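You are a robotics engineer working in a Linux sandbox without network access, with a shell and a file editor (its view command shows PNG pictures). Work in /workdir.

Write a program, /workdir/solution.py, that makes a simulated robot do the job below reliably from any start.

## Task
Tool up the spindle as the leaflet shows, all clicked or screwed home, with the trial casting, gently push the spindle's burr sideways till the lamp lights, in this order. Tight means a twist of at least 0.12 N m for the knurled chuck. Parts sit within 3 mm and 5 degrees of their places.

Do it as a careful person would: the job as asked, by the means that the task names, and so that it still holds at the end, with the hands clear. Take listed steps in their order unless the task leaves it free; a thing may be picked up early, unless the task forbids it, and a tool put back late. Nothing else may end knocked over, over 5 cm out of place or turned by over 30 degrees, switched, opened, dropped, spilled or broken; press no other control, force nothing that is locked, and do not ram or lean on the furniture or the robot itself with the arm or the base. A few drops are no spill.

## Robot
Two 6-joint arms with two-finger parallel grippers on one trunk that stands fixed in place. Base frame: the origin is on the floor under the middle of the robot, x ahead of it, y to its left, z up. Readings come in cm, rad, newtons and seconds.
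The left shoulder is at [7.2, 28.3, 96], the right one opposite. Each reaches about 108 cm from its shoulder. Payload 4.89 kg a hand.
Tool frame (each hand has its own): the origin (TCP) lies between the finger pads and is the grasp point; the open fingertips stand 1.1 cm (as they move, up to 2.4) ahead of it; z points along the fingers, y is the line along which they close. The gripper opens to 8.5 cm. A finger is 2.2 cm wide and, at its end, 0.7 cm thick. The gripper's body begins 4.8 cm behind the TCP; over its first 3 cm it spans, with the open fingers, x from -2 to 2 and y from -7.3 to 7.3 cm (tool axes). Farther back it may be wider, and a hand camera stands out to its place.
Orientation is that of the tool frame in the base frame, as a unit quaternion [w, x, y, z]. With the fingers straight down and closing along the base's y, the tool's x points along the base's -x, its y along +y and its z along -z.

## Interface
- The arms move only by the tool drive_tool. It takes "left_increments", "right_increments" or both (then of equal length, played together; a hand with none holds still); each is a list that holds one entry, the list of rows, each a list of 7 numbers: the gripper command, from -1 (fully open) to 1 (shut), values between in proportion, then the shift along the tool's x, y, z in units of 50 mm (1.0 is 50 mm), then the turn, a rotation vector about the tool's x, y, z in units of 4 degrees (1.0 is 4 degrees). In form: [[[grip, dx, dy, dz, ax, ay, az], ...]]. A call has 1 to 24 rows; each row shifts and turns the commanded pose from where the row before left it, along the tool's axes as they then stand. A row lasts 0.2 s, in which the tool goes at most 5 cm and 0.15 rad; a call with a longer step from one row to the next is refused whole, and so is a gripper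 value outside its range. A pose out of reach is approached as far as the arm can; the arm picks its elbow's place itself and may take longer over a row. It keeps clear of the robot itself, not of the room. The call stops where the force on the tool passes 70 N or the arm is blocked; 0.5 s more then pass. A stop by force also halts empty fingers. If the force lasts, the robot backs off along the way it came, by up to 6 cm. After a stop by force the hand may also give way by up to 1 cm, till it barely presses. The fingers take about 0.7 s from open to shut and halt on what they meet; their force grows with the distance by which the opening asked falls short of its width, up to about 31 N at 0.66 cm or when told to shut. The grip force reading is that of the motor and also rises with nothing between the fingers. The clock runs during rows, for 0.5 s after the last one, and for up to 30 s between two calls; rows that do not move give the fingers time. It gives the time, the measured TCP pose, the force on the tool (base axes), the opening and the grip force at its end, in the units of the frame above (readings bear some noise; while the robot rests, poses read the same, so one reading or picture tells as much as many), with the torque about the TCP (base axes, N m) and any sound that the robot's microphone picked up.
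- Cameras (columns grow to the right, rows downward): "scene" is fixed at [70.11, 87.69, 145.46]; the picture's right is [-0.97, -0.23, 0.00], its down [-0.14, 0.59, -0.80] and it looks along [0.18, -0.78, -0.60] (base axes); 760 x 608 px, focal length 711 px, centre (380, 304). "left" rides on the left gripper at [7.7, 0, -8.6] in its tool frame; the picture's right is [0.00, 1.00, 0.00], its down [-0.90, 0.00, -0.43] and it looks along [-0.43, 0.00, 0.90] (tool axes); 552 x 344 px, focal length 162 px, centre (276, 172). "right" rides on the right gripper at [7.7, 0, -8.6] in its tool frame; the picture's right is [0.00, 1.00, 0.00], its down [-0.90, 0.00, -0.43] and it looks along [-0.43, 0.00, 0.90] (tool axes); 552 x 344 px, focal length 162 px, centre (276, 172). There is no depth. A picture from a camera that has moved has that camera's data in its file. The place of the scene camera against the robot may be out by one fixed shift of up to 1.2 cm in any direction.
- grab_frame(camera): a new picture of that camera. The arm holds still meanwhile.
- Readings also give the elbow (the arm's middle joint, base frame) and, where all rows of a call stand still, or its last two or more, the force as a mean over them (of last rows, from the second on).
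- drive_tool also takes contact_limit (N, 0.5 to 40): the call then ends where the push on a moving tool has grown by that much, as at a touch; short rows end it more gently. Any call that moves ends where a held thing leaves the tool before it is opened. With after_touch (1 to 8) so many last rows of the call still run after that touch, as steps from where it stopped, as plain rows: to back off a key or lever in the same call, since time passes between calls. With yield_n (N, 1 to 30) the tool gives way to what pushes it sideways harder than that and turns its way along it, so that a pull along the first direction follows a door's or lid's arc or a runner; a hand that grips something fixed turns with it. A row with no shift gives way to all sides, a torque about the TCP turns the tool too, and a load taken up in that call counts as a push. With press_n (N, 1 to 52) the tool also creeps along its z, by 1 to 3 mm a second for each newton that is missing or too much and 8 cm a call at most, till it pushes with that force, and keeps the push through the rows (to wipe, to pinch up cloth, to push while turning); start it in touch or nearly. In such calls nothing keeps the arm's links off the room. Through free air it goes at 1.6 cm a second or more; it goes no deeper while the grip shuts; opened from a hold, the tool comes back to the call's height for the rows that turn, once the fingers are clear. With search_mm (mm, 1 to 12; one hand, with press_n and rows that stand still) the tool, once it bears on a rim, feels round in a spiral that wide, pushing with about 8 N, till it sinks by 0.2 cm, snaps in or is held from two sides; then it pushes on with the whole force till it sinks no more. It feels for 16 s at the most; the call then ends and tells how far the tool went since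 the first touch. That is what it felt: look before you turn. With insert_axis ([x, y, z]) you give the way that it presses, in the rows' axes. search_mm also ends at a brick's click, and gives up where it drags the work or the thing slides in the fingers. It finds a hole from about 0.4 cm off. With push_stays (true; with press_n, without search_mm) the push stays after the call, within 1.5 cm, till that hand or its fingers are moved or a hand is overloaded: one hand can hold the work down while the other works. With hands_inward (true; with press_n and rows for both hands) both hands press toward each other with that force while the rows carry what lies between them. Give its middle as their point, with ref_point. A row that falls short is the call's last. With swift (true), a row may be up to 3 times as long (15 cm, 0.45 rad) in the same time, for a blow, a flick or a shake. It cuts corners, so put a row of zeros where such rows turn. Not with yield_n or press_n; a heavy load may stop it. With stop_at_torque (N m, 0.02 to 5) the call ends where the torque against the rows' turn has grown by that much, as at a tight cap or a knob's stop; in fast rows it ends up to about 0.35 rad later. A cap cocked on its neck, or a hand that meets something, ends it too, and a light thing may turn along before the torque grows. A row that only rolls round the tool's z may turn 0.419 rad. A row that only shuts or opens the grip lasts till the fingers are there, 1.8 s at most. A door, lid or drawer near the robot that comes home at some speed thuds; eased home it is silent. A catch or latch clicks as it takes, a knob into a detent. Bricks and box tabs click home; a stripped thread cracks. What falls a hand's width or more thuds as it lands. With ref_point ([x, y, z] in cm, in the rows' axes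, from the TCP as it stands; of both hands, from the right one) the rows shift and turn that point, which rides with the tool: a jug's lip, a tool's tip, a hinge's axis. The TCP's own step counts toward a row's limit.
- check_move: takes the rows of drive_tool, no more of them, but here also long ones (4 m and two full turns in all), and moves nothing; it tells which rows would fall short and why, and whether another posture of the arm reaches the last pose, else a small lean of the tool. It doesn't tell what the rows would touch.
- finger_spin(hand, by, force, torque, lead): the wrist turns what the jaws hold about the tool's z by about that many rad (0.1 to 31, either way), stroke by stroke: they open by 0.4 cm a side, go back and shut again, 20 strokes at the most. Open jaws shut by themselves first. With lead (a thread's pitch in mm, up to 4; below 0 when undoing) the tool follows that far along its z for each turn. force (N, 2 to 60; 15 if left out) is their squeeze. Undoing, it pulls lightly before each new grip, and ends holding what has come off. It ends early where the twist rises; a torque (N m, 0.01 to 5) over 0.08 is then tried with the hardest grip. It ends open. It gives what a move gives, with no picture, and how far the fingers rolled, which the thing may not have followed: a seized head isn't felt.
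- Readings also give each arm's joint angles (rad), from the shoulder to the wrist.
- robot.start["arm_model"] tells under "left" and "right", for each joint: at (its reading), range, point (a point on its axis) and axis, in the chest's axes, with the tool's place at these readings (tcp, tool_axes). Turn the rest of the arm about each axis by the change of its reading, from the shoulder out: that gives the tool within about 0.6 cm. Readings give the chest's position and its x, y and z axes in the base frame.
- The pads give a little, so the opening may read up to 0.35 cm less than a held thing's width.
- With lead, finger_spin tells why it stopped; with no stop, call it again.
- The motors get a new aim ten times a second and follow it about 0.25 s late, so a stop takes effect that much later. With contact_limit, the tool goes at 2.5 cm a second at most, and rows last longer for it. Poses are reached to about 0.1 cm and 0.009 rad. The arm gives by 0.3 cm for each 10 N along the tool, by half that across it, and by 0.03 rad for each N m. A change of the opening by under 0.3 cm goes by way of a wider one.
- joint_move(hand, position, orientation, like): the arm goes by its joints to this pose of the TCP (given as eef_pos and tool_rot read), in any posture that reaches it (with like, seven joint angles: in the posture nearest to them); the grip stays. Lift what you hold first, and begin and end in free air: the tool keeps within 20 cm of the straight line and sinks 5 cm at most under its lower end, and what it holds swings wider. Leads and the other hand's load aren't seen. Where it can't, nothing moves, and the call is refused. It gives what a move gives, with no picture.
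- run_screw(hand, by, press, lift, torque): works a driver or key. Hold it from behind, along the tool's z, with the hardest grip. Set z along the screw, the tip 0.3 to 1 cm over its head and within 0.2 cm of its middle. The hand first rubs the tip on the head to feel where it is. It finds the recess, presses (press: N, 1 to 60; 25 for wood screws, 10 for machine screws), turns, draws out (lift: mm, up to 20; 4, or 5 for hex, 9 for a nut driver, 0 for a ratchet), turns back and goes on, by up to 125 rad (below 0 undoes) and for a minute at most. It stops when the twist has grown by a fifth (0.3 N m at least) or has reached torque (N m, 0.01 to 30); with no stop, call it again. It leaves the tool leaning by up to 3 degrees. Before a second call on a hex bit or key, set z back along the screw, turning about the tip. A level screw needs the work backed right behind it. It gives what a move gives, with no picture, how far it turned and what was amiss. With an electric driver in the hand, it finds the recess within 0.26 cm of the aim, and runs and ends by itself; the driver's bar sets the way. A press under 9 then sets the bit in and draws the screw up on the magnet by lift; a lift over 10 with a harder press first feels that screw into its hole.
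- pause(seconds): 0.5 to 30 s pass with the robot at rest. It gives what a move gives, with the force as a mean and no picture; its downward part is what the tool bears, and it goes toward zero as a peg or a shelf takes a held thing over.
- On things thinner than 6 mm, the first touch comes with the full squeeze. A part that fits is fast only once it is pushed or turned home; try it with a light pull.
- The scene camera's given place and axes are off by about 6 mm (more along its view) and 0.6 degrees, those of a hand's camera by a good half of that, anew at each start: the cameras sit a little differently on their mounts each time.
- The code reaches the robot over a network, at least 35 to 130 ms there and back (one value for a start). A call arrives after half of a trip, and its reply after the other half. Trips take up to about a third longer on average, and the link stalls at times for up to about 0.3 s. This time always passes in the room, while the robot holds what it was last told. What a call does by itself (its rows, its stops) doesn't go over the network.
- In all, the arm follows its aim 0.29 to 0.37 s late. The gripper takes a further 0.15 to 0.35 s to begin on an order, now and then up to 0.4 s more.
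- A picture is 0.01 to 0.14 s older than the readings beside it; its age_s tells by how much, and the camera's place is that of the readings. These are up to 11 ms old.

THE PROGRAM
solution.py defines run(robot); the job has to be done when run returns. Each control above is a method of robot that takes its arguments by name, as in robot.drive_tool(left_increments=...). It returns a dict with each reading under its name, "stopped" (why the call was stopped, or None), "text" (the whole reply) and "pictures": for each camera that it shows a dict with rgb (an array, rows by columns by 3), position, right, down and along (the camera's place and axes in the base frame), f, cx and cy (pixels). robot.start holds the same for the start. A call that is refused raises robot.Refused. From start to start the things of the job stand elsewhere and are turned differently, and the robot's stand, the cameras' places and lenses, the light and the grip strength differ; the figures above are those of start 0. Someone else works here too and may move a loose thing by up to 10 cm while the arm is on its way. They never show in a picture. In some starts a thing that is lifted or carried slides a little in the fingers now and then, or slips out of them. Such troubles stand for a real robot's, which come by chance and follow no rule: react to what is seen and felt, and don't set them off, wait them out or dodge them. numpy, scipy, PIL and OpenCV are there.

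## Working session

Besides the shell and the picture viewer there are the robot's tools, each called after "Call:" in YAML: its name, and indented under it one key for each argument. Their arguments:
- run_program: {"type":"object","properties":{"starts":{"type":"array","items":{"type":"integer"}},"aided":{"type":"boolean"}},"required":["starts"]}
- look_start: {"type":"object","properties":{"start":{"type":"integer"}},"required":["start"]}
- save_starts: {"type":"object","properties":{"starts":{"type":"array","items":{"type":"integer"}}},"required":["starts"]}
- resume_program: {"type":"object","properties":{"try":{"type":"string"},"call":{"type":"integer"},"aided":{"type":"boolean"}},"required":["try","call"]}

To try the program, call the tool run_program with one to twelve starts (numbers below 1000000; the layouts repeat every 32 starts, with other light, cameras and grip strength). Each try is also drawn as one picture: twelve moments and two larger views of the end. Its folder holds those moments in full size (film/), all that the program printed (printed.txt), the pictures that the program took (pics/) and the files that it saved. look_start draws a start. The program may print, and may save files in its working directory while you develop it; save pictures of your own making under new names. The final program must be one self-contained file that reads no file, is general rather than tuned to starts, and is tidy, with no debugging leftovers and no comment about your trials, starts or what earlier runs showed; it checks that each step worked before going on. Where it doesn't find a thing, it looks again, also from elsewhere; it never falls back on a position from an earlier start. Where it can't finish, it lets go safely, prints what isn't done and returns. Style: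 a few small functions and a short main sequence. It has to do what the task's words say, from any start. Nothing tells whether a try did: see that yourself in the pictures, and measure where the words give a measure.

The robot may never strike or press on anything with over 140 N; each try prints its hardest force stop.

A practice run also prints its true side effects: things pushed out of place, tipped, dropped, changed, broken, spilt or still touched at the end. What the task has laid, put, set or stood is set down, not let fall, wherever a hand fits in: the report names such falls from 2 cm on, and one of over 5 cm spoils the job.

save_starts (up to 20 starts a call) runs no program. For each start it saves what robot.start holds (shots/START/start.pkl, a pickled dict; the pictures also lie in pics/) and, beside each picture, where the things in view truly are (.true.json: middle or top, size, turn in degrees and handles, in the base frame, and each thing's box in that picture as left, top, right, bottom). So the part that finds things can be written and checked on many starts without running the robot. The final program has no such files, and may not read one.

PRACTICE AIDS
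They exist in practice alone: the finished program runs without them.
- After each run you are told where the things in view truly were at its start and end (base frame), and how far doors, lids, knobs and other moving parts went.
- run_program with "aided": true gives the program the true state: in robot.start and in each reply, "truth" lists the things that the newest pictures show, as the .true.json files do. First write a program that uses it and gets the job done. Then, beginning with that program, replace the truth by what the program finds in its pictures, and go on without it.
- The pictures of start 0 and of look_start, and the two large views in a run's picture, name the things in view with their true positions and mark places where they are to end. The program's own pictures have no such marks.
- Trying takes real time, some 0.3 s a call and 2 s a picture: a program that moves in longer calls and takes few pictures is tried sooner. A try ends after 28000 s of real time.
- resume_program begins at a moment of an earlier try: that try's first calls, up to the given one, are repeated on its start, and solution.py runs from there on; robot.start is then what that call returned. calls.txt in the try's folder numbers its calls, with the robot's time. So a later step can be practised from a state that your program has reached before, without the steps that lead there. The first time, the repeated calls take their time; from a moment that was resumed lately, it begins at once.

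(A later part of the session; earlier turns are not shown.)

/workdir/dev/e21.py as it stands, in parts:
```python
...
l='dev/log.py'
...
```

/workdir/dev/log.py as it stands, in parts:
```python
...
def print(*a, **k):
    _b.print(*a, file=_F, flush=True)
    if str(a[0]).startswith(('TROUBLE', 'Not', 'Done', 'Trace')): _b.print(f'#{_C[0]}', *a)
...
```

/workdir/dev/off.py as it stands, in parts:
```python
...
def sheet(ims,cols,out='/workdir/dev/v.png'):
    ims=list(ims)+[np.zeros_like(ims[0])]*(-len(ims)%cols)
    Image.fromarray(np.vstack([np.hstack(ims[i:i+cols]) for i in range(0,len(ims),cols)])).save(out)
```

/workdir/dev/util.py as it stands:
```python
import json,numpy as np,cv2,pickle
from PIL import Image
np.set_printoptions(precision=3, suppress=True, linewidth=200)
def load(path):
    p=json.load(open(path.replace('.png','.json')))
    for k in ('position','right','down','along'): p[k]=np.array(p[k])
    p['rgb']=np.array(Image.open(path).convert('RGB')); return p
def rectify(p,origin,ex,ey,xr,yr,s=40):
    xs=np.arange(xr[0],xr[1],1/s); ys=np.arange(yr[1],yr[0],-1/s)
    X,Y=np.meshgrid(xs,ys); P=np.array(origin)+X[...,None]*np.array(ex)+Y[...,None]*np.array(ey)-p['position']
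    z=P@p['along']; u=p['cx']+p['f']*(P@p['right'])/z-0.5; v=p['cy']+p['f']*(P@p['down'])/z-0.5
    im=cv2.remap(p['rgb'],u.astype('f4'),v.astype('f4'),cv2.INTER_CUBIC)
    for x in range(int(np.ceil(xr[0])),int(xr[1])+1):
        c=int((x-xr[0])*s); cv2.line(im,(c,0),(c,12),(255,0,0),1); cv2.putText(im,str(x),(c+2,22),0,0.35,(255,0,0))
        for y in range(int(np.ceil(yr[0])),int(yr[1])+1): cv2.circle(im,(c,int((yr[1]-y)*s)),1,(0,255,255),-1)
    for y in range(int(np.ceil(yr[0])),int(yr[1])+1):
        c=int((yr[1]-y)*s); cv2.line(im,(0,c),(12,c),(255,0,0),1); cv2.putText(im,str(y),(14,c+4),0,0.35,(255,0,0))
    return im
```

```bash
cd /workdir && for r in runs/049_start*; do echo "$r printed: $(cat $r/printed.txt | wc -c) $(ls $r/film | tr '\n' ' ')"; done | cut -c1-250; cat dev/lamps.py; cat dev/off.py; tail -32 runs/049_start113/calls.txt | tr '\n' ';'; ls runs/049_start113/pics | tail -14
```

```text
runs/049_start112 printed: 0 00_0s.png 01_37s.png 02_56s.png 03_82s.png 04_105s.png 05_153s.png 06_185s.png 07_232s.png 08_288s.png 09_445s.png 10_525s.png 11_623s.png 
runs/049_start113 printed: 0 00_0s.png 01_18s.png 02_54s.png 03_74s.png 04_95s.png 05_139s.png 06_168s.png 07_210s.png 08_248s.png 09_298s.png 10_458s.png 11_531s.png 
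runs/049_start114 printed: 0 00_0s.png 01_22s.png 02_51s.png 03_72s.png 04_99s.png 05_139s.png 06_177s.png 07_209s.png 08_266s.png 09_378s.png 10_496s.png 11_554s.png 
runs/049_start115 printed: 0 00_0s.png 01_36s.png 02_60s.png 03_82s.png 04_109s.png 05_160s.png 06_205s.png 07_256s.png 08_322s.png 09_380s.png 10_539s.png 11_640s.png 
runs/049_start116 printed: 0 00_0s.png 01_23s.png 02_55s.png 03_76s.png 04_99s.png 05_144s.png 06_171s.png 07_224s.png 08_269s.png 09_319s.png 10_486s.png 11_557s.png 
runs/049_start117 printed: 0 00_0s.png 01_37s.png 02_58s.png 03_85s.png 04_115s.png 05_161s.png 06_193s.png 07_242s.png 08_308s.png 09_487s.png 10_582s.png 11_688s.png 
runs/049_start118 printed: 0 00_0s.png 01_39s.png 02_59s.png 03_86s.png 04_115s.png 05_163s.png 06_201s.png 07_252s.png 08_314s.png 09_391s.png 10_540s.png 11_642s.png 
runs/049_start119 printed: 0 00_0s.png 01_21s.png 02_51s.png 03_72s.png 04_93s.png 05_141s.png 06_168s.png 07_215s.png 08_252s.png 09_297s.png 10_460s.png 11_520s.png 
runs/049_start120 printed: 0 00_0s.png 01_36s.png 02_61s.png 03_90s.png 04_134s.png 05_168s.png 06_226s.png 07_284s.png 08_354s.png 09_514s.png 10_639s.png 11_777s.png 
runs/049_start121 printed: 0 00_0s.png 01_22s.png 02_54s.png 03_74s.png 04_96s.png 05_137s.png 06_167s.png 07_217s.png 08_257s.png 09_305s.png 10_482s.png 11_558s.png 
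runs/049_start122 printed: 0 00_0s.png 01_37s.png 02_56s.png 03_77s.png 04_98s.png 05_145s.png 06_174s.png 07_224s.png 08_264s.png 09_380s.png 10_463s.png 11_564s.png 
runs/049_start123 printed: 0 00_0s.png 01_27s.png 02_59s.png 03_87s.png 04_111s.png 05_162s.png 06_196s.png 07_245s.png 08_307s.png 09_381s.png 10_548s.png 11_652s.png 
from looks import *
S=lib('abcdefg'); ims=[]
for run in sys.argv[1:]:
    L=[l for l in looks(S,run) if l['by']=='lamp_is_lit']
    if not L: continue
    l=L[-1]; v=l['view'](); c=v.project(v.arm.spindle.at([7.4,-0.8,3.6])).astype(int)
    im=cv2.resize(np.pad(v.raw,((60,60),(60,60),(0,0)))[c[1]+60-25:c[1]+60+55,c[0]+60-40:c[0]+60+40],None,fx=2.5,fy=2.5,interpolation=cv2.INTER_CUBIC)
    cv2.putText(im,run.split('start')[-1]+' x%d'%len(L),(4,16),0,0.55,(255,255,0),2); ims.append(im)
sheet(ims,6)
"offline helpers: fake arms and views from saved pictures"
import sys,glob,json,types,pickle,time
sys.path.insert(0,'/workdir/dev')
import numpy as np,cv2
from util import load,Image
def lib(parts='abcd'):
    code=''.join(open(f).read() for f in sorted(glob.glob('/workdir/src/*.py')) if f.split('/')[-1][0] in parts)
    m=types.ModuleType('S'); exec(compile(code,'S','exec'),m.__dict__); return m
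NOM=None
def views_of(S,files,opening=0.0,arms=None):
    st=pickle.load(open('/workdir/shots/0/start.pkl','rb'))
    rob=types.SimpleNamespace(start=st)
    if arms is None: arms={s:S.Arm(rob,s) for s in('left','right')}
    out=[]
    for f in files:
        side=f.split('_')[-1][:-4]; a=arms[side]; p=load(f)
        a0=S.Arm(rob,side); q=st['pictures'][side]
        lens=a0.frame.relative(S.Frame(np.array(q['position']),np.column_stack([q[k] for k in('right','down','along')])))
        cam=S.Frame(p['position'],np.column_stack([p[k] for k in('right','down','along')]))
        a.frame=cam.carry(lens.relative(S.Frame(np.zeros(3),np.eye(3)))); a.opening=opening
        v=S.View(a,p); v.file=f; v.raw=p['rgb']; out.append(v)
    return out,arms
def truth(start):
    T={}
    for f in glob.glob(f'/workdir/shots/{start%32}/pics/*.true.json'):
        for t in json.load(open(f))['things']: T[t['name']]=t
    return T
def overlay(S,v,solids,frame,reach=2,zoom=5,size=(180,130),feature=None,gain=1):
    pts,n,tg,stg=S.edges(v,solids,frame,reach); stg=stg*0.08
    px=v.project(frame.at(pts)); c=(px.min(0)+px.max(0))/2 if len(px) else v.project(frame.p)
    o=c-np.array(size)/2
    M=np.array([[zoom,0,-o[0]*zoom],[0,zoom,-o[1]*zoom]],float)
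    src=v.raw if feature is None else np.dstack([np.clip(getattr(v,feature)*200+40,0,255).astype('u1')]*3)
    im=cv2.warpAffine(np.clip(src*float(gain),0,255).astype('u1'),M,(size[0]*zoom,size[1]*zoom),flags=cv2.INTER_CUBIC)
    for a,b,s in zip(px,tg,stg):
        cv2.circle(im,tuple(((a-o)*zoom).round().astype(int)),1,(0,255,0),-1)
        if s>0.03: cv2.circle(im,tuple(((b-o)*zoom).round().astype(int)),1,(255,0,0),-1)
    return im
def sheet(ims,cols,out='/workdir/dev/v.png'):
    ims=list(ims)+[np.zeros_like(ims[0])]*(-len(ims)%cols)
    Image.fromarray(np.vstack([np.hstack(ims[i:i+cols]) for i in range(0,len(ims),cols)])).save(out)
183 475.1 s drive_tool;184 475.1 s grab_frame;185 476.9 s drive_tool;186 477.0 s grab_frame;187 477.9 s joint_move;188 479.8 s drive_tool;189 480.8 s drive_tool;190 480.8 s grab_frame;191 485.9 s drive_tool;192 485.9 s grab_frame;193 488.7 s drive_tool;194 491.7 s drive_tool;195 491.8 s grab_frame;196 493.6 s drive_tool;197 498.2 s drive_tool;198 498.2 s grab_frame;199 500.7 s drive_tool;200 501.6 s drive_tool;201 504.2 s drive_tool;202 506.8 s drive_tool;203 509.4 s drive_tool;204 512.1 s drive_tool;205 514.1 s drive_tool;206 515.8 s drive_tool;207 516.6 s drive_tool;208 517.5 s drive_tool;209 518.9 s drive_tool;210 519.7 s drive_tool;211 522.0 s drive_tool;212 523.6 s drive_tool;213 525.0 s drive_tool;214 530.5 s drive_tool;216_left.json
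216_left.png
218_left.json
218_left.png
220_left.json
220_left.png
224_left.json
224_left.png
227_left.json
227_left.png
230_left.json
230_left.png
233_left.json
233_left.png
```

View /workdir/runs/049_start117/film.png

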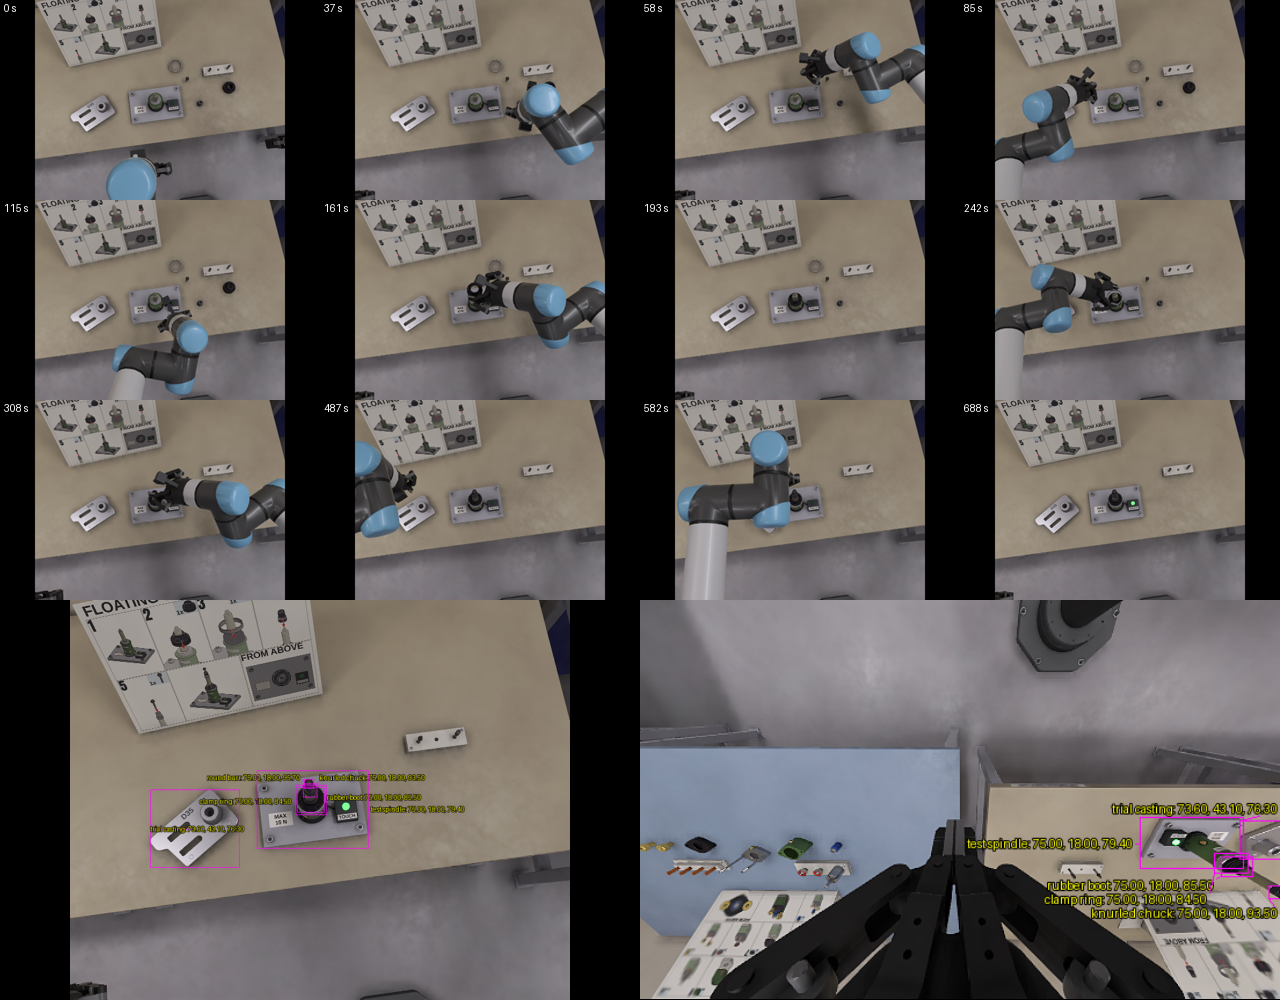

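```bash
cd /workdir/dev && cat > ends.py <<'E'
from off import *
ims=[]
for run in sys.argv[1:]:
    f=sorted(glob.glob(run+'/film/*.png'))[-1]; im=np.array(Image.open(f).convert('RGB')); im=cv2.resize(im,(456,365),interpolation=cv2.INTER_AREA)
    cv2.putText(im,run.split('start')[-1],(4,20),0,0.7,(255,255,0),2); ims.append(im)
sheet(ims,4)
E
python ends.py ../runs/049_start*
cat > seq.py <<'E'
"compact call sequence of a run, after the first look around"
import sys
for run in sys.argv[1:]:
    c=[l.split() for l in open(run+'/calls.txt') if l[0].isdigit()]
    s=''.join(dict(drive_tool='d',grab_frame='G',joint_move='j',finger_spin='S')[x[3]] for x in c)
    print(run.split('/')[-1],len(s),s[56:])
E
python seq.py ../runs/049_start*
```

```text
049_start112 251 dGddddddGdGdGjddGdddjjddddddddddddGdGdGjddGddddjdddjdddjjdddddddGdGdGjddGdddjjddddjjdddddddjjdSSdddddGdGdGjddGdddddddddddGddGdGdGdGddGdGdddGdGdGjddGdddjjddddddddGdGdGjddGddGddGddGdddddddddddddddd
049_start113 214 GdGddddddGdGdGjddGdddjjddddddddddddGdGdGjddGdddjdddjdddjjdddddddGdGdGjddGdddjjddddjjddddddddjjdSSddddddGdGdGjddGdddjjddddddddGdGdGjddGdGddGddGdddddddddddddddd
049_start114 217 GdGdddddGdGdGjddGdddjjddddddddddddGdGdGjddGddddjdddjdddjjdddddddGdGdGjddGdddjjddddjjddddddddjjdSSdddddGdGdGjddGdddjjddddddddddGdGdGjddGddGddGdddGdddddddddddddddd
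049_start115 256 GdGddddddGdGdGjddGdddjjddddddddddddddGdGdGjddGddddjdddjdddjjddddddddddGdGdddddddGdGdGdGdGddddGdGdGddGdddGdGdGjddGdddjjddddjjddddddddjjdSSddddddGdGdGjddGdddjjddddddddGdGdGjddGddGddGdddGdddddddddddddddd
049_start116 218 GdGdddddGdGdGjddGddjjddddddddddddddddGdGdGjddGddddjdddjdddjjdddddddGdGdGjddGdddjjddddjjddddddddjjdSSdddddGdGdGjddGdddjjddddddddGdGdGjddGddGddGddGddddddddddddddddd
049_start117 277 GdGdddddGdGdGjddGdddjjdddddddddddddGdGdGjddGddddjdddjddjjddddddddGdGdGjddGdddjjddddjjddddddddjjdSSdddddGdGdGjddGdddjjdddddddddGdGdGjddGddddddddddGdGdGdGdGdddGdGdGddGddddGdGdGjddGdGddGdddddddddddGdGdGdGdGddGdGddGdGdddddddd
049_start118 257 dGdddddGdGdGjddGddjjdddddddddddddddGdGdGjddGdddddddddGdGdGdGdGdddGdGdGdGdddddGdGdGjddGddddjdddjdddjjdddddddGdGdGjddGddjjddddjjdddddddjjdSSddddddGdGdGjddGdddjjddddddddGdGdGjddGddGddGdddGdddddddddddddddd
049_start119 213 GdGdddddGdGdGjddGdddjjddddddddddddGdGdGjddGdddjdddjdddjjddddddddGdGdGjddGdddjjddddjjddddddddjjdSSddddGdGdGjddGdddjjddddddddGdGdGjddGdGddGddGddddddddddddddddd
049_start120 332 GdGdddddGdGdGjddGdddjjddddddddddddGdddddddGdGdGdGdGddddGddGdGddGddddGdGdGjddGddddjdddjdddjjdddddddGdGdGjddGddjjddddjjddddddddjjdSSddddddGdGdGjddGddddddddddGdGdGdGdGddGdGdGdGddddGdGdGjddGdddjjddddddddGdGdGjdddddddddddGdGdGdGdGdddGdGdGdGddddGdGdGjddGdddGddGddddGdddddddddddddddd
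049_start121 217 dGddddddGdGdGjddGdddjjddddddddddddddGdGdGjddGddddjdddjdddjjddddddddGdGdGjddGdddjjddddjjdddddddjjdSSdddddGdGdGjddGdddjjddddddddGdGdGjddGddGddGdddGdddddddddddddddd
049_start122 218 GdGddddGdGdGjddGdddjjddddddddddddGdGdGjddGddddjdddjdddjjdddddddGdGdGjddGdddjjddddjjddddddddjjdSSddddddGdGdGjddGdddjjdddddddddGdGdGjddGdddGddGddddGdddddddddddddddd
049_start123 248 GdGdddddGdddddddGdGdGdGdGddddGdGdGddGddddGdGdGjddGdddjjddddddddddddGdGdGjddGddddjdddjdddjjdddddddGdGdGjddGdddjjddddjjddddddddjjdSSdddddGdGdGjddGdddjjddddddddGdGdGjddGddGddGdddGdddddddddddddddd
```

View /workdir/dev/v.png

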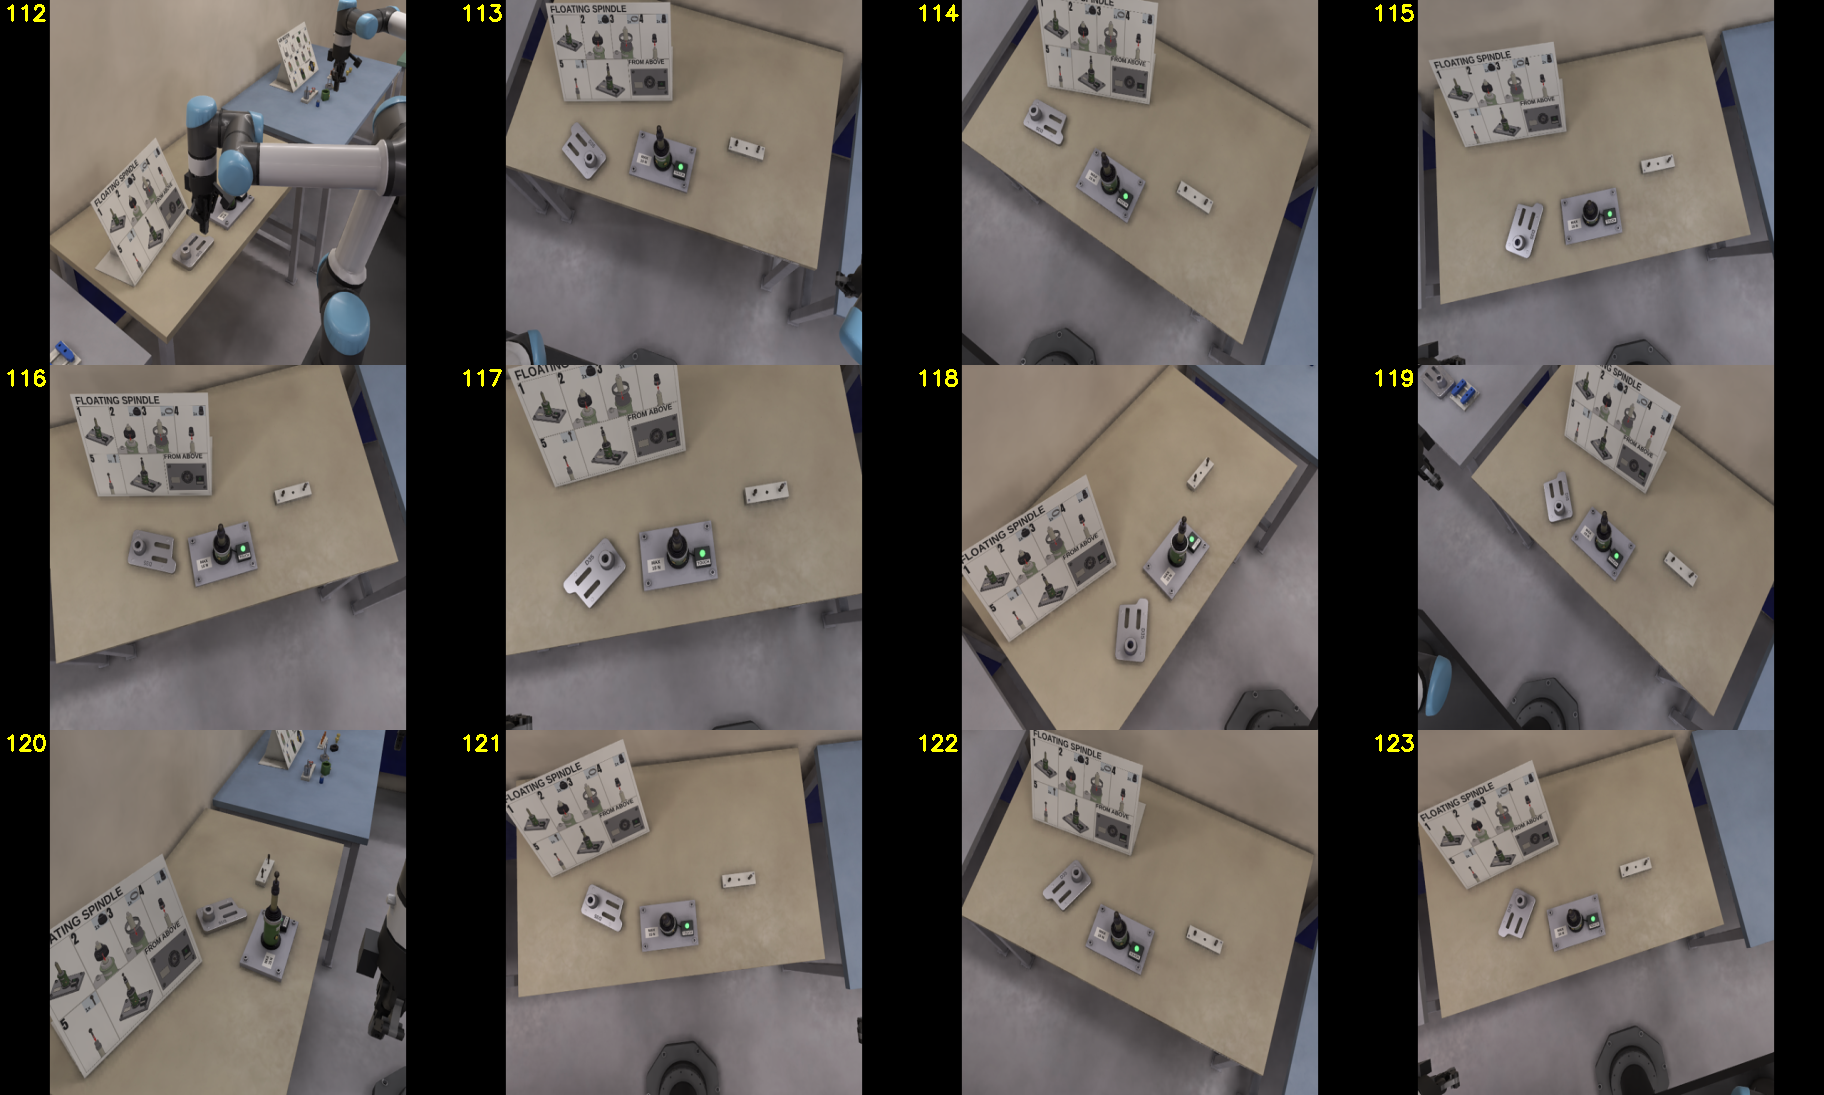

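```bash
cd /workdir/dev && python - <<'E'
from off import *
ims=[]
for st in (112,120):
    fs=sorted(glob.glob(f'/workdir/runs/049_start{st}/pics/*.png'))[-3:]
    for f in fs:
        im=np.array(Image.open(f).convert('RGB')); cv2.putText(im,f"{st} {f.split('/')[-1]}",(4,16),0,0.5,(255,255,0),1); ims.append(im)
sheet(ims,3)
E
```

```text
(no output)
```

View /workdir/dev/v.png

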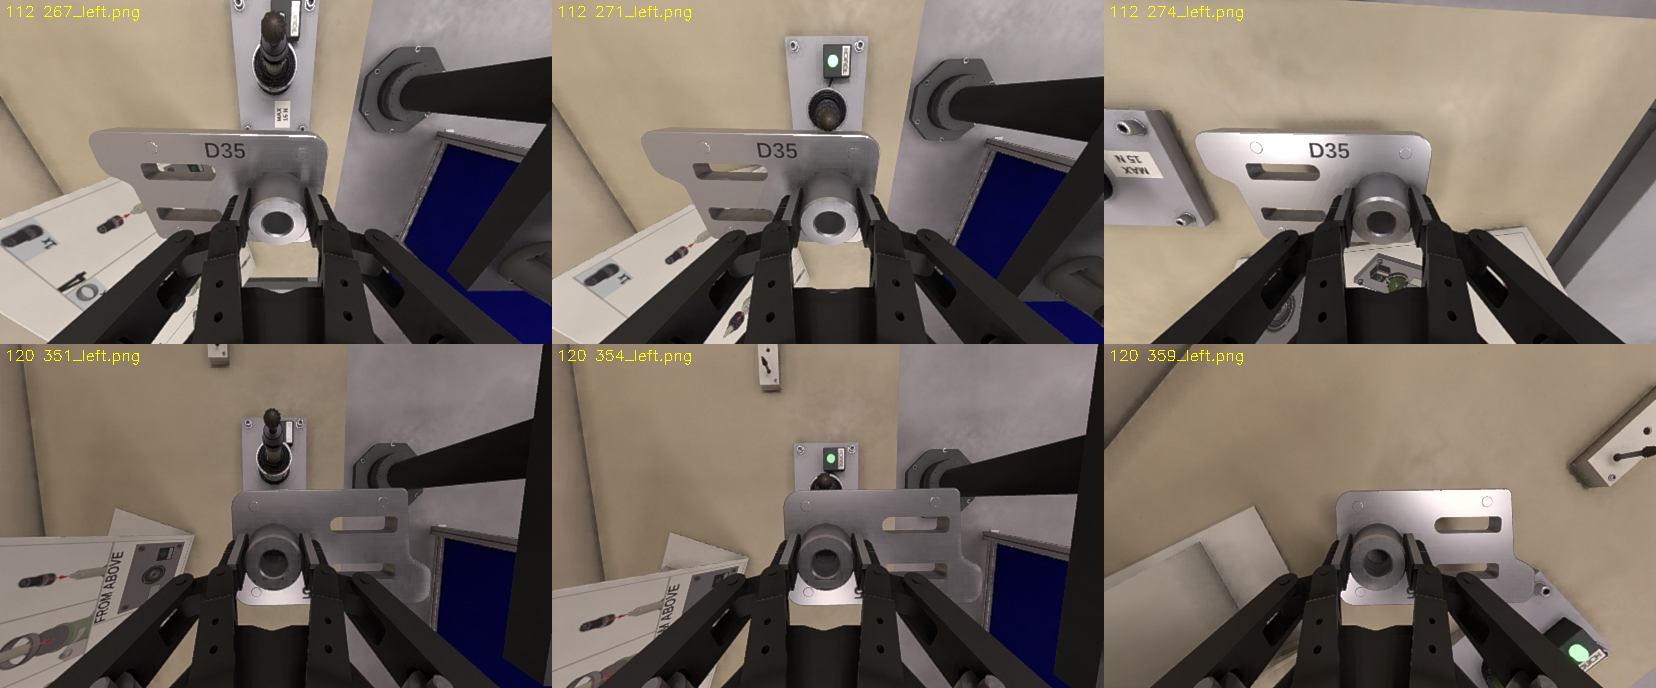

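View /workdir/runs/049_start112/film.png

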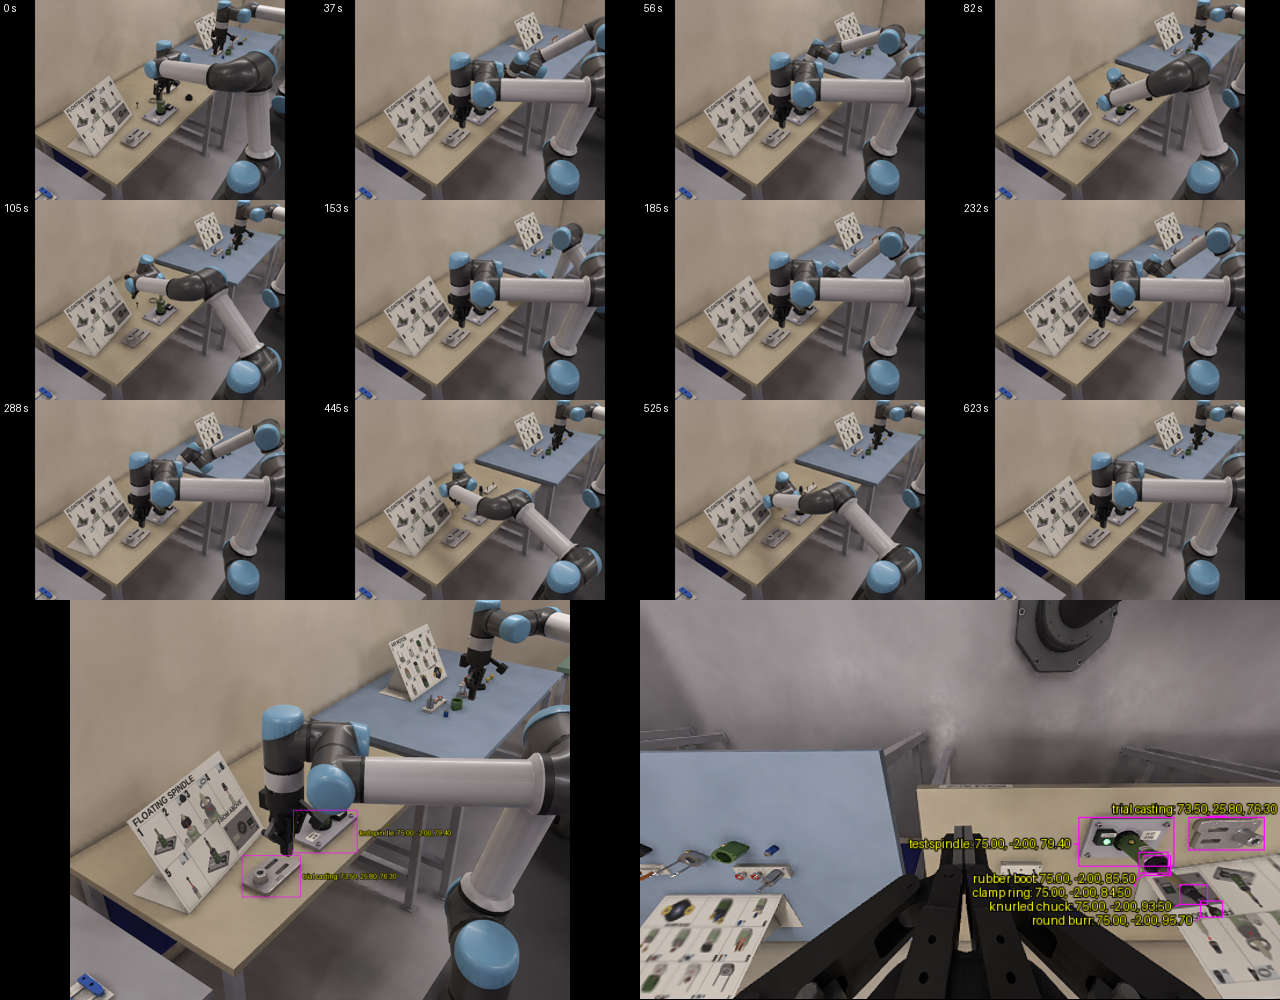

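```bash
cd /workdir && tail -20 runs/049_start112/calls.txt; echo; tail -18 runs/049_start114/calls.txt; ls runs/049_start112; cat runs/049_start112/pics/000_scene.json; cat runs/049_start112/pics/274_left.json
```

```text
232 585.2 s grab_frame
233 587.1 s drive_tool
234 592.9 s drive_tool
235 593.0 s grab_frame
236 595.5 s drive_tool
237 596.4 s drive_tool
238 599.1 s drive_tool
239 601.8 s drive_tool
240 604.5 s drive_tool
241 607.1 s drive_tool
242 609.3 s drive_tool
243 610.9 s drive_tool
244 611.8 s drive_tool
245 612.7 s drive_tool
246 613.6 s drive_tool
247 614.5 s drive_tool
248 616.8 s drive_tool
249 618.5 s drive_tool
250 619.9 s drive_tool
251 623.0 s drive_tool

200 522.0 s drive_tool
201 522.0 s grab_frame
202 524.5 s drive_tool
203 525.6 s drive_tool
204 528.3 s drive_tool
205 531.0 s drive_tool
206 533.8 s drive_tool
207 536.5 s drive_tool
208 538.6 s drive_tool
209 540.6 s drive_tool
210 541.5 s drive_tool
211 542.5 s drive_tool
212 544.0 s drive_tool
213 544.9 s drive_tool
214 547.3 s drive_tool
215 549.0 s drive_tool
216 550.6 s drive_tool
217 553.7 s drive_tool
calls.txt
film
film.png
pics
printed.txt
solution.py
{"position": [-9.03, 119.7, 181.92], "right": [-0.8158, -0.5783, 0.0], "down": [-0.313, 0.4416, -0.8408], "along": [0.4863, -0.686, -0.5413], "f": 835.2, "cx": 380.0, "cy": 304.0, "age_s": 0.068}{"position": [65.45, 30.74, 91.63], "right": [-0.0417, 0.9991, -0.0008], "down": [0.9073, 0.0382, 0.4188], "along": [0.4185, 0.0168, -0.908], "f": 162.1, "cx": 276.0, "cy": 172.0, "age_s": 0.014}
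```

Call:
run_program:
  starts: [124,125,126,127,128,129,130,131,132,133]

```text
start 124: the program ran to its end; ended at 576 s after 220 calls; force stops 0; side effects: none; picture: runs/050_start124/film.png
truly, at the start (base frame, cm): rubber boot middle [98.2, -0.9, 75.6], turned 156.0 degrees; clamp ring middle [93.2, 9.8, 74.5], turned -172.0 degrees; knurled chuck middle [84.5, -16.5, 75.6], turned -164.0 degrees; round burr middle [90.8, 22.5, 76.4], turned -53.0 degrees; trial casting middle [89.1, 38.1, 76.3], turned 67.0 degrees; test spindle middle [80.0, 13.0, 79.4], turned -90.0 degrees; test spindle nose middle [80.0, 13.0, 88.5], turned to 0.0 degrees (shut -4.0, open 4.0); test spindle gimbal middle [80.0, 13.0, 84.6], turned to 0.0 degrees (shut -4.0, open 4.0); barrel burr middle [91.5, -20.0, 76.8], turned -90.0 degrees; tapered burr middle [91.5, -12.0, 76.9], turned -90.0 degrees
truly, at the end (base frame, cm): rubber boot middle [80.0, 13.0, 85.5], turned 157.0 degrees; clamp ring middle [80.0, 13.0, 84.5], turned -172.0 degrees; knurled chuck middle [80.0, 13.0, 93.5], turned -138.0 degrees; round burr middle [80.0, 13.0, 95.7], turned -73.0 degrees; trial casting middle [89.1, 37.9, 76.3], turned 67.0 degrees; test spindle middle [80.0, 13.0, 79.4], turned -90.0 degrees
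truly, parts that move: test spindle nose turns from -4 (shut) to 4 (open) degrees: 0 at the start, -0.2 to 0.1 on the way, -0 at the end; test spindle gimbal turns from -4 (shut) to 4 (open) degrees: 0 at the start, -0.1 to 1.3 on the way, -0.1 at the end

start 125: the program ran to its end; ended at 576 s after 214 calls; force stops 0; side effects: none; picture: runs/050_start125/film.png
truly, at the start (base frame, cm): rubber boot middle [88.5, 5.0, 75.6], turned 167.0 degrees; clamp ring middle [94.6, -9.7, 74.5], turned -146.0 degrees; knurled chuck middle [85.9, 11.7, 75.6], turned -54.0 degrees; round burr middle [85.5, -9.7, 76.4], turned -64.0 degrees; trial casting middle [74.0, 38.3, 76.3], turned 153.0 degrees; test spindle middle [75.0, 8.0, 79.4], turned -90.0 degrees; test spindle nose middle [75.0, 8.0, 88.5], turned to 0.0 degrees (shut -4.0, open 4.0); test spindle gimbal middle [75.0, 8.0, 84.6], turned to 0.0 degrees (shut -4.0, open 4.0)
truly, at the end (base frame, cm): rubber boot middle [75.0, 8.0, 85.5], turned 167.0 degrees; clamp ring middle [75.0, 8.0, 84.5], turned -146.0 degrees; knurled chuck middle [75.0, 8.0, 93.5], turned -50.0 degrees; round burr middle [75.0, 8.0, 95.7], turned -44.0 degrees; trial casting middle [73.9, 38.5, 76.3], turned 153.0 degrees; test spindle middle [75.0, 8.0, 79.4], turned -90.0 degrees
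truly, parts that move: test spindle nose turns from -4 (shut) to 4 (open) degrees: 0 at the start, -0.3 to 0.1 on the way, -0 at the end; test spindle gimbal turns from -4 (shut) to 4 (open) degrees: 0 at the start, -0.2 to 1.1 on the way, -0.1 at the end

start 126: the program ran to its end; ended at 573 s after 216 calls; force stops 0; side effects: none; picture: runs/050_start126/film.png
truly, at the start (base frame, cm): rubber boot middle [98.2, -26.5, 75.6], turned 69.0 degrees; clamp ring middle [88.9, -8.0, 74.5], turned 177.0 degrees; knurled chuck middle [83.0, -16.7, 75.6], turned 152.0 degrees; round burr middle [76.2, -22.1, 76.4], turned -59.0 degrees; trial casting middle [83.8, 27.8, 76.3], turned 121.0 degrees; test spindle middle [75.0, -2.0, 79.4], turned -90.0 degrees; test spindle nose middle [75.0, -2.0, 88.5], turned to 0.0 degrees (shut -4.0, open 4.0); barrel burr middle [86.5, -35.0, 76.8], turned -90.0 degrees; tapered burr middle [86.5, -27.0, 76.9], turned -90.0 degrees; test spindle gimbal middle [75.0, -2.0, 84.6], turned to 0.0 degrees (shut -4.0, open 4.0)
truly, at the end (base frame, cm): rubber boot middle [75.0, -2.0, 85.5], turned 70.0 degrees; clamp ring middle [75.0, -2.0, 84.5], turned -163.0 degrees; knurled chuck middle [75.0, -2.0, 93.5], turned 152.0 degrees; round burr middle [75.0, -2.0, 95.7], turned -39.0 degrees; trial casting middle [83.3, 28.6, 76.3], turned 120.0 degrees; test spindle middle [75.0, -2.0, 79.4], turned -90.0 degrees
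truly, parts that move: test spindle nose turns from -4 (shut) to 4 (open) degrees: 0 at the start, -0.2 to 0.4 on the way, -0 at the end; test spindle gimbal turns from -4 (shut) to 4 (open) degrees: 0 at the start, -0.4 to 1.2 on the way, -0 at the end

start 127: the program ran to its end; ended at 583 s after 222 calls; force stops 0; side effects: none; picture: runs/050_start127/film.png
truly, at the start (base frame, cm): rubber boot middle [79.8, -21.6, 75.6], turned -129.0 degrees; clamp ring middle [99.0, 4.9, 74.5], turned -109.0 degrees; knurled chuck middle [92.2, -27.5, 75.6], turned 51.0 degrees; round burr middle [80.5, -7.6, 76.4], turned -129.0 degrees; trial casting middle [78.3, 27.8, 76.3], turned 162.0 degrees; test spindle middle [75.0, 8.0, 79.4], turned -90.0 degrees; test spindle nose middle [75.0, 8.0, 88.5], turned to 0.0 degrees (shut -4.0, open 4.0); test spindle gimbal middle [75.0, 8.0, 84.6], turned to 0.0 degrees (shut -4.0, open 4.0); barrel burr middle [86.5, -25.0, 76.8], turned -90.0 degrees; tapered burr middle [86.5, -17.0, 76.9], turned -90.0 degrees
truly, at the end (base frame, cm): rubber boot middle [75.0, 8.0, 85.5], turned -99.0 degrees; clamp ring middle [75.0, 8.0, 84.5], turned -107.0 degrees; knurled chuck middle [75.0, 8.0, 93.5], turned 52.0 degrees; round burr middle [75.0, 8.0, 95.7], turned -109.0 degrees; trial casting middle [78.2, 27.7, 76.3], turned 162.0 degrees; test spindle middle [75.0, 8.0, 79.4], turned -90.0 degrees
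truly, parts that move: test spindle nose turns from -4 (shut) to 4 (open) degrees: 0 at the start, -0.3 to 0.3 on the way, -0 at the end; test spindle gimbal turns from -4 (shut) to 4 (open) degrees: 0 at the start, -0.2 to 1.1 on the way, -0.1 at the end

start 128: the program ran to its end; ended at 615 s after 249 calls; force stops 0; side effects: none; picture: runs/050_start128/film.png
truly, at the start (base frame, cm): rubber boot middle [72.2, -27.5, 75.6], turned -175.0 degrees; clamp ring middle [72.8, -14.9, 74.5], turned 118.0 degrees; knurled chuck middle [97.0, 13.2, 75.6], turned -36.0 degrees; round burr middle [90.0, 15.4, 76.4], turned 91.0 degrees; trial casting middle [85.8, 27.5, 76.3], turned 173.0 degrees; test spindle middle [80.0, 8.0, 79.4], turned -90.0 degrees; test spindle nose middle [80.0, 8.0, 88.5], turned to 0.0 degrees (shut -4.0, open 4.0); test spindle gimbal middle [80.0, 8.0, 84.6], turned to 0.0 degrees (shut -4.0, open 4.0); barrel burr middle [91.5, -25.0, 76.8], turned -90.0 degrees; tapered burr middle [91.5, -17.0, 76.9], turned -90.0 degrees
truly, at the end (base frame, cm): rubber boot middle [80.0, 8.0, 85.5], turned -139.0 degrees; clamp ring middle [80.0, 8.0, 84.5], turned 138.0 degrees; knurled chuck middle [80.0, 8.0, 93.5], turned -43.0 degrees; round burr middle [80.0, 8.0, 95.7], turned 91.0 degrees; trial casting middle [85.9, 27.5, 76.3], turned 172.0 degrees; test spindle middle [80.0, 8.0, 79.4], turned -90.0 degrees
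truly, parts that move: test spindle nose turns from -4 (shut) to 4 (open) degrees: 0 at the start, -0.3 to 0.2 on the way, -0 at the end; test spindle gimbal turns from -4 (shut) to 4 (open) degrees: 0 at the start, -0.4 to 1.1 on the way, -0.1 at the end

start 129: the program ran to its end; ended at 589 s after 231 calls; force stops 0; side effects: none; picture: runs/050_start129/film.png
truly, at the start (base frame, cm): rubber boot middle [75.3, -12.7, 75.6], turned 40.0 degrees; clamp ring middle [95.4, -8.4, 74.5], turned -51.0 degrees; knurled chuck middle [66.3, -28.7, 75.6], turned -77.0 degrees; round burr middle [74.2, -25.1, 76.4], turned -161.0 degrees; trial casting middle [74.0, 26.6, 76.3], turned 179.0 degrees; test spindle middle [75.0, 8.0, 79.4], turned -90.0 degrees; test spindle nose middle [75.0, 8.0, 88.5], turned to 0.0 degrees (shut -4.0, open 4.0); test spindle gimbal middle [75.0, 8.0, 84.6], turned to 0.0 degrees (shut -4.0, open 4.0); barrel burr middle [86.5, -25.0, 76.8], turned -90.0 degrees
truly, at the end (base frame, cm): rubber boot middle [75.0, 8.0, 85.5], turned 61.0 degrees; clamp ring middle [75.0, 8.0, 84.5], turned -51.0 degrees; knurled chuck middle [75.0, 8.0, 93.5], turned -47.0 degrees; round burr middle [75.0, 8.0, 95.7], turned -131.0 degrees; trial casting middle [74.0, 26.6, 76.3], turned 179.0 degrees; test spindle middle [75.0, 8.0, 79.4], turned -90.0 degrees
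truly, parts that move: test spindle nose turns from -4 (shut) to 4 (open) degrees: 0 at the start, -0.3 to 0.4 on the way, -0 at the end; test spindle gimbal turns from -4 (shut) to 4 (open) degrees: 0 at the start, -0.4 to 1 on the way, -0.1 at the end

start 130: the program ran to its end; ended at 679 s after 251 calls; force stops 0; side effects: none; picture: runs/050_start130/film.png
truly, at the start (base frame, cm): rubber boot middle [99.9, -12.0, 75.6], turned 36.0 degrees; clamp ring middle [72.5, -34.9, 74.5], turned -151.0 degrees; knurled chuck middle [98.0, -21.9, 75.6], turned 8.0 degrees; round burr middle [92.9, -33.2, 75.6], turned -81.0 degrees; trial casting middle [90.0, 38.1, 76.3], turned -176.0 degrees; test spindle middle [80.0, 3.0, 79.4], turned -90.0 degrees; test spindle nose middle [80.0, 3.0, 88.5], turned to 0.0 degrees (shut -4.0, open 4.0)
truly, at the end (base frame, cm): rubber boot middle [80.0, 3.0, 85.5], turned 35.0 degrees; clamp ring middle [80.0, 3.0, 84.5], turned -112.0 degrees; knurled chuck middle [80.0, 3.0, 93.5], turned 12.0 degrees; round burr middle [80.0, 3.0, 95.7], turned -93.0 degrees; trial casting middle [90.0, 38.0, 76.3], turned -176.0 degrees; test spindle middle [80.0, 3.0, 79.4], turned -90.0 degrees
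truly, parts that move: test spindle nose turns from -4 (shut) to 4 (open) degrees: 0 at the start, -0.3 to 0.2 on the way, 0 at the end; test spindle gimbal turns from -4 (shut) to 4 (open) degrees: 0 at the start, -0.3 to 1.3 on the way, 1.3 at the end

start 131: the program ran to its end; ended at 622 s after 248 calls; force stops 0; side effects: none; picture: runs/050_start131/film.png
truly, at the start (base frame, cm): rubber boot middle [73.7, -36.8, 75.6], turned 129.0 degrees; clamp ring middle [87.0, -45.6, 74.5], turned -104.0 degrees; knurled chuck middle [107.0, -32.9, 75.6], turned 116.0 degrees; round burr middle [84.6, -16.3, 76.4], turned -100.0 degrees; trial casting middle [86.5, 23.7, 76.3], turned 26.0 degrees; test spindle middle [80.0, -2.0, 79.4], turned -90.0 degrees; test spindle nose middle [80.0, -2.0, 88.5], turned to 0.0 degrees (shut -4.0, open 4.0); barrel burr middle [91.5, -35.0, 76.8], turned -90.0 degrees; test spindle gimbal middle [80.0, -2.0, 84.6], turned to 0.0 degrees (shut -4.0, open 4.0)
truly, at the end (base frame, cm): rubber boot middle [80.0, -2.0, 85.5], turned 169.0 degrees; clamp ring middle [80.0, -2.0, 84.5], turned -65.0 degrees; knurled chuck middle [80.0, -2.0, 93.5], turned 157.0 degrees; round burr middle [80.0, -2.0, 95.7], turned -100.0 degrees; trial casting middle [86.7, 23.6, 76.3], turned 26.0 degrees; test spindle middle [80.0, -2.0, 79.4], turned -90.0 degrees
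truly, parts that move: test spindle nose turns from -4 (shut) to 4 (open) degrees: 0 at the start, -0.2 to 0.4 on the way, -0 at the end; test spindle gimbal turns from -4 (shut) to 4 (open) degrees: 0 at the start, -0.3 to 1.1 on the way, -0.1 at the end

start 132: the program ran to its end; ended at 546 s after 211 calls; force stops 0; side effects: none; picture: runs/050_start132/film.png
truly, at the start (base frame, cm): rubber boot middle [72.0, -26.1, 75.6], turned -24.0 degrees; clamp ring middle [90.1, -3.7, 74.5], turned -95.0 degrees; knurled chuck middle [79.1, -32.5, 75.6], turned 74.0 degrees; round burr middle [85.1, -24.0, 76.4], turned 161.0 degrees; trial casting middle [86.1, 22.9, 76.3], turned -116.0 degrees; test spindle middle [75.0, -2.0, 79.4], turned -90.0 degrees; test spindle nose middle [75.0, -2.0, 88.5], turned to 0.0 degrees (shut -4.0, open 4.0); test spindle gimbal middle [75.0, -2.0, 84.6], turned to 0.0 degrees (shut -4.0, open 4.0); barrel burr middle [86.5, -35.0, 76.8], turned -90.0 degrees
truly, at the end (base frame, cm): rubber boot middle [75.0, -2.0, 85.5], turned 5.0 degrees; clamp ring middle [75.0, -2.0, 84.5], turned -95.0 degrees; knurled chuck middle [75.0, -2.0, 93.5], turned 125.0 degrees; round burr middle [75.0, -2.0, 95.7], turned 161.0 degrees; trial casting middle [86.1, 22.9, 76.3], turned -116.0 degrees; test spindle middle [75.0, -2.0, 79.4], turned -90.0 degrees
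truly, parts that move: test spindle nose turns from -4 (shut) to 4 (open) degrees: 0 at the start, -0.2 to 0.2 on the way, -0 at the end; test spindle gimbal turns from -4 (shut) to 4 (open) degrees: 0 at the start, -0.3 to 1.1 on the way, -0 at the end

start 133: the program ran to its end; ended at 584 s after 220 calls; force stops 0; side effects: none; picture: runs/050_start133/film.png
truly, at the start (base frame, cm): rubber boot middle [77.5, -16.7, 75.6], turned -59.0 degrees; clamp ring middle [92.2, 5.1, 74.5], turned -7.0 degrees; knurled chuck middle [98.5, 2.1, 75.6], turned -174.0 degrees; round burr middle [78.0, 2.4, 76.4], turned 5.0 degrees; trial casting middle [81.6, 44.6, 76.3], turned -50.0 degrees; test spindle middle [80.0, 18.0, 79.4], turned -90.0 degrees; test spindle nose middle [80.0, 18.0, 88.5], turned to 0.0 degrees (shut -4.0, open 4.0); test spindle gimbal middle [80.0, 18.0, 84.6], turned to 0.0 degrees (shut -4.0, open 4.0)
truly, at the end (base frame, cm): rubber boot middle [80.0, 18.0, 85.5], turned -24.0 degrees; clamp ring middle [80.0, 18.0, 84.5], turned -7.0 degrees; knurled chuck middle [80.0, 18.0, 93.5], turned -167.0 degrees; round burr middle [80.0, 18.0, 95.7], turned 5.0 degrees; trial casting middle [81.6, 44.6, 76.3], turned -51.0 degrees; test spindle middle [80.0, 18.0, 79.4], turned -90.0 degrees
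truly, parts that move: test spindle nose turns from -4 (shut) to 4 (open) degrees: 0 at the start, -0.4 to 0.4 on the way, -0 at the end; test spindle gimbal turns from -4 (shut) to 4 (open) degrees: 0 at the start, -0.1 to 1.1 on the way, -0.1 at the end
```

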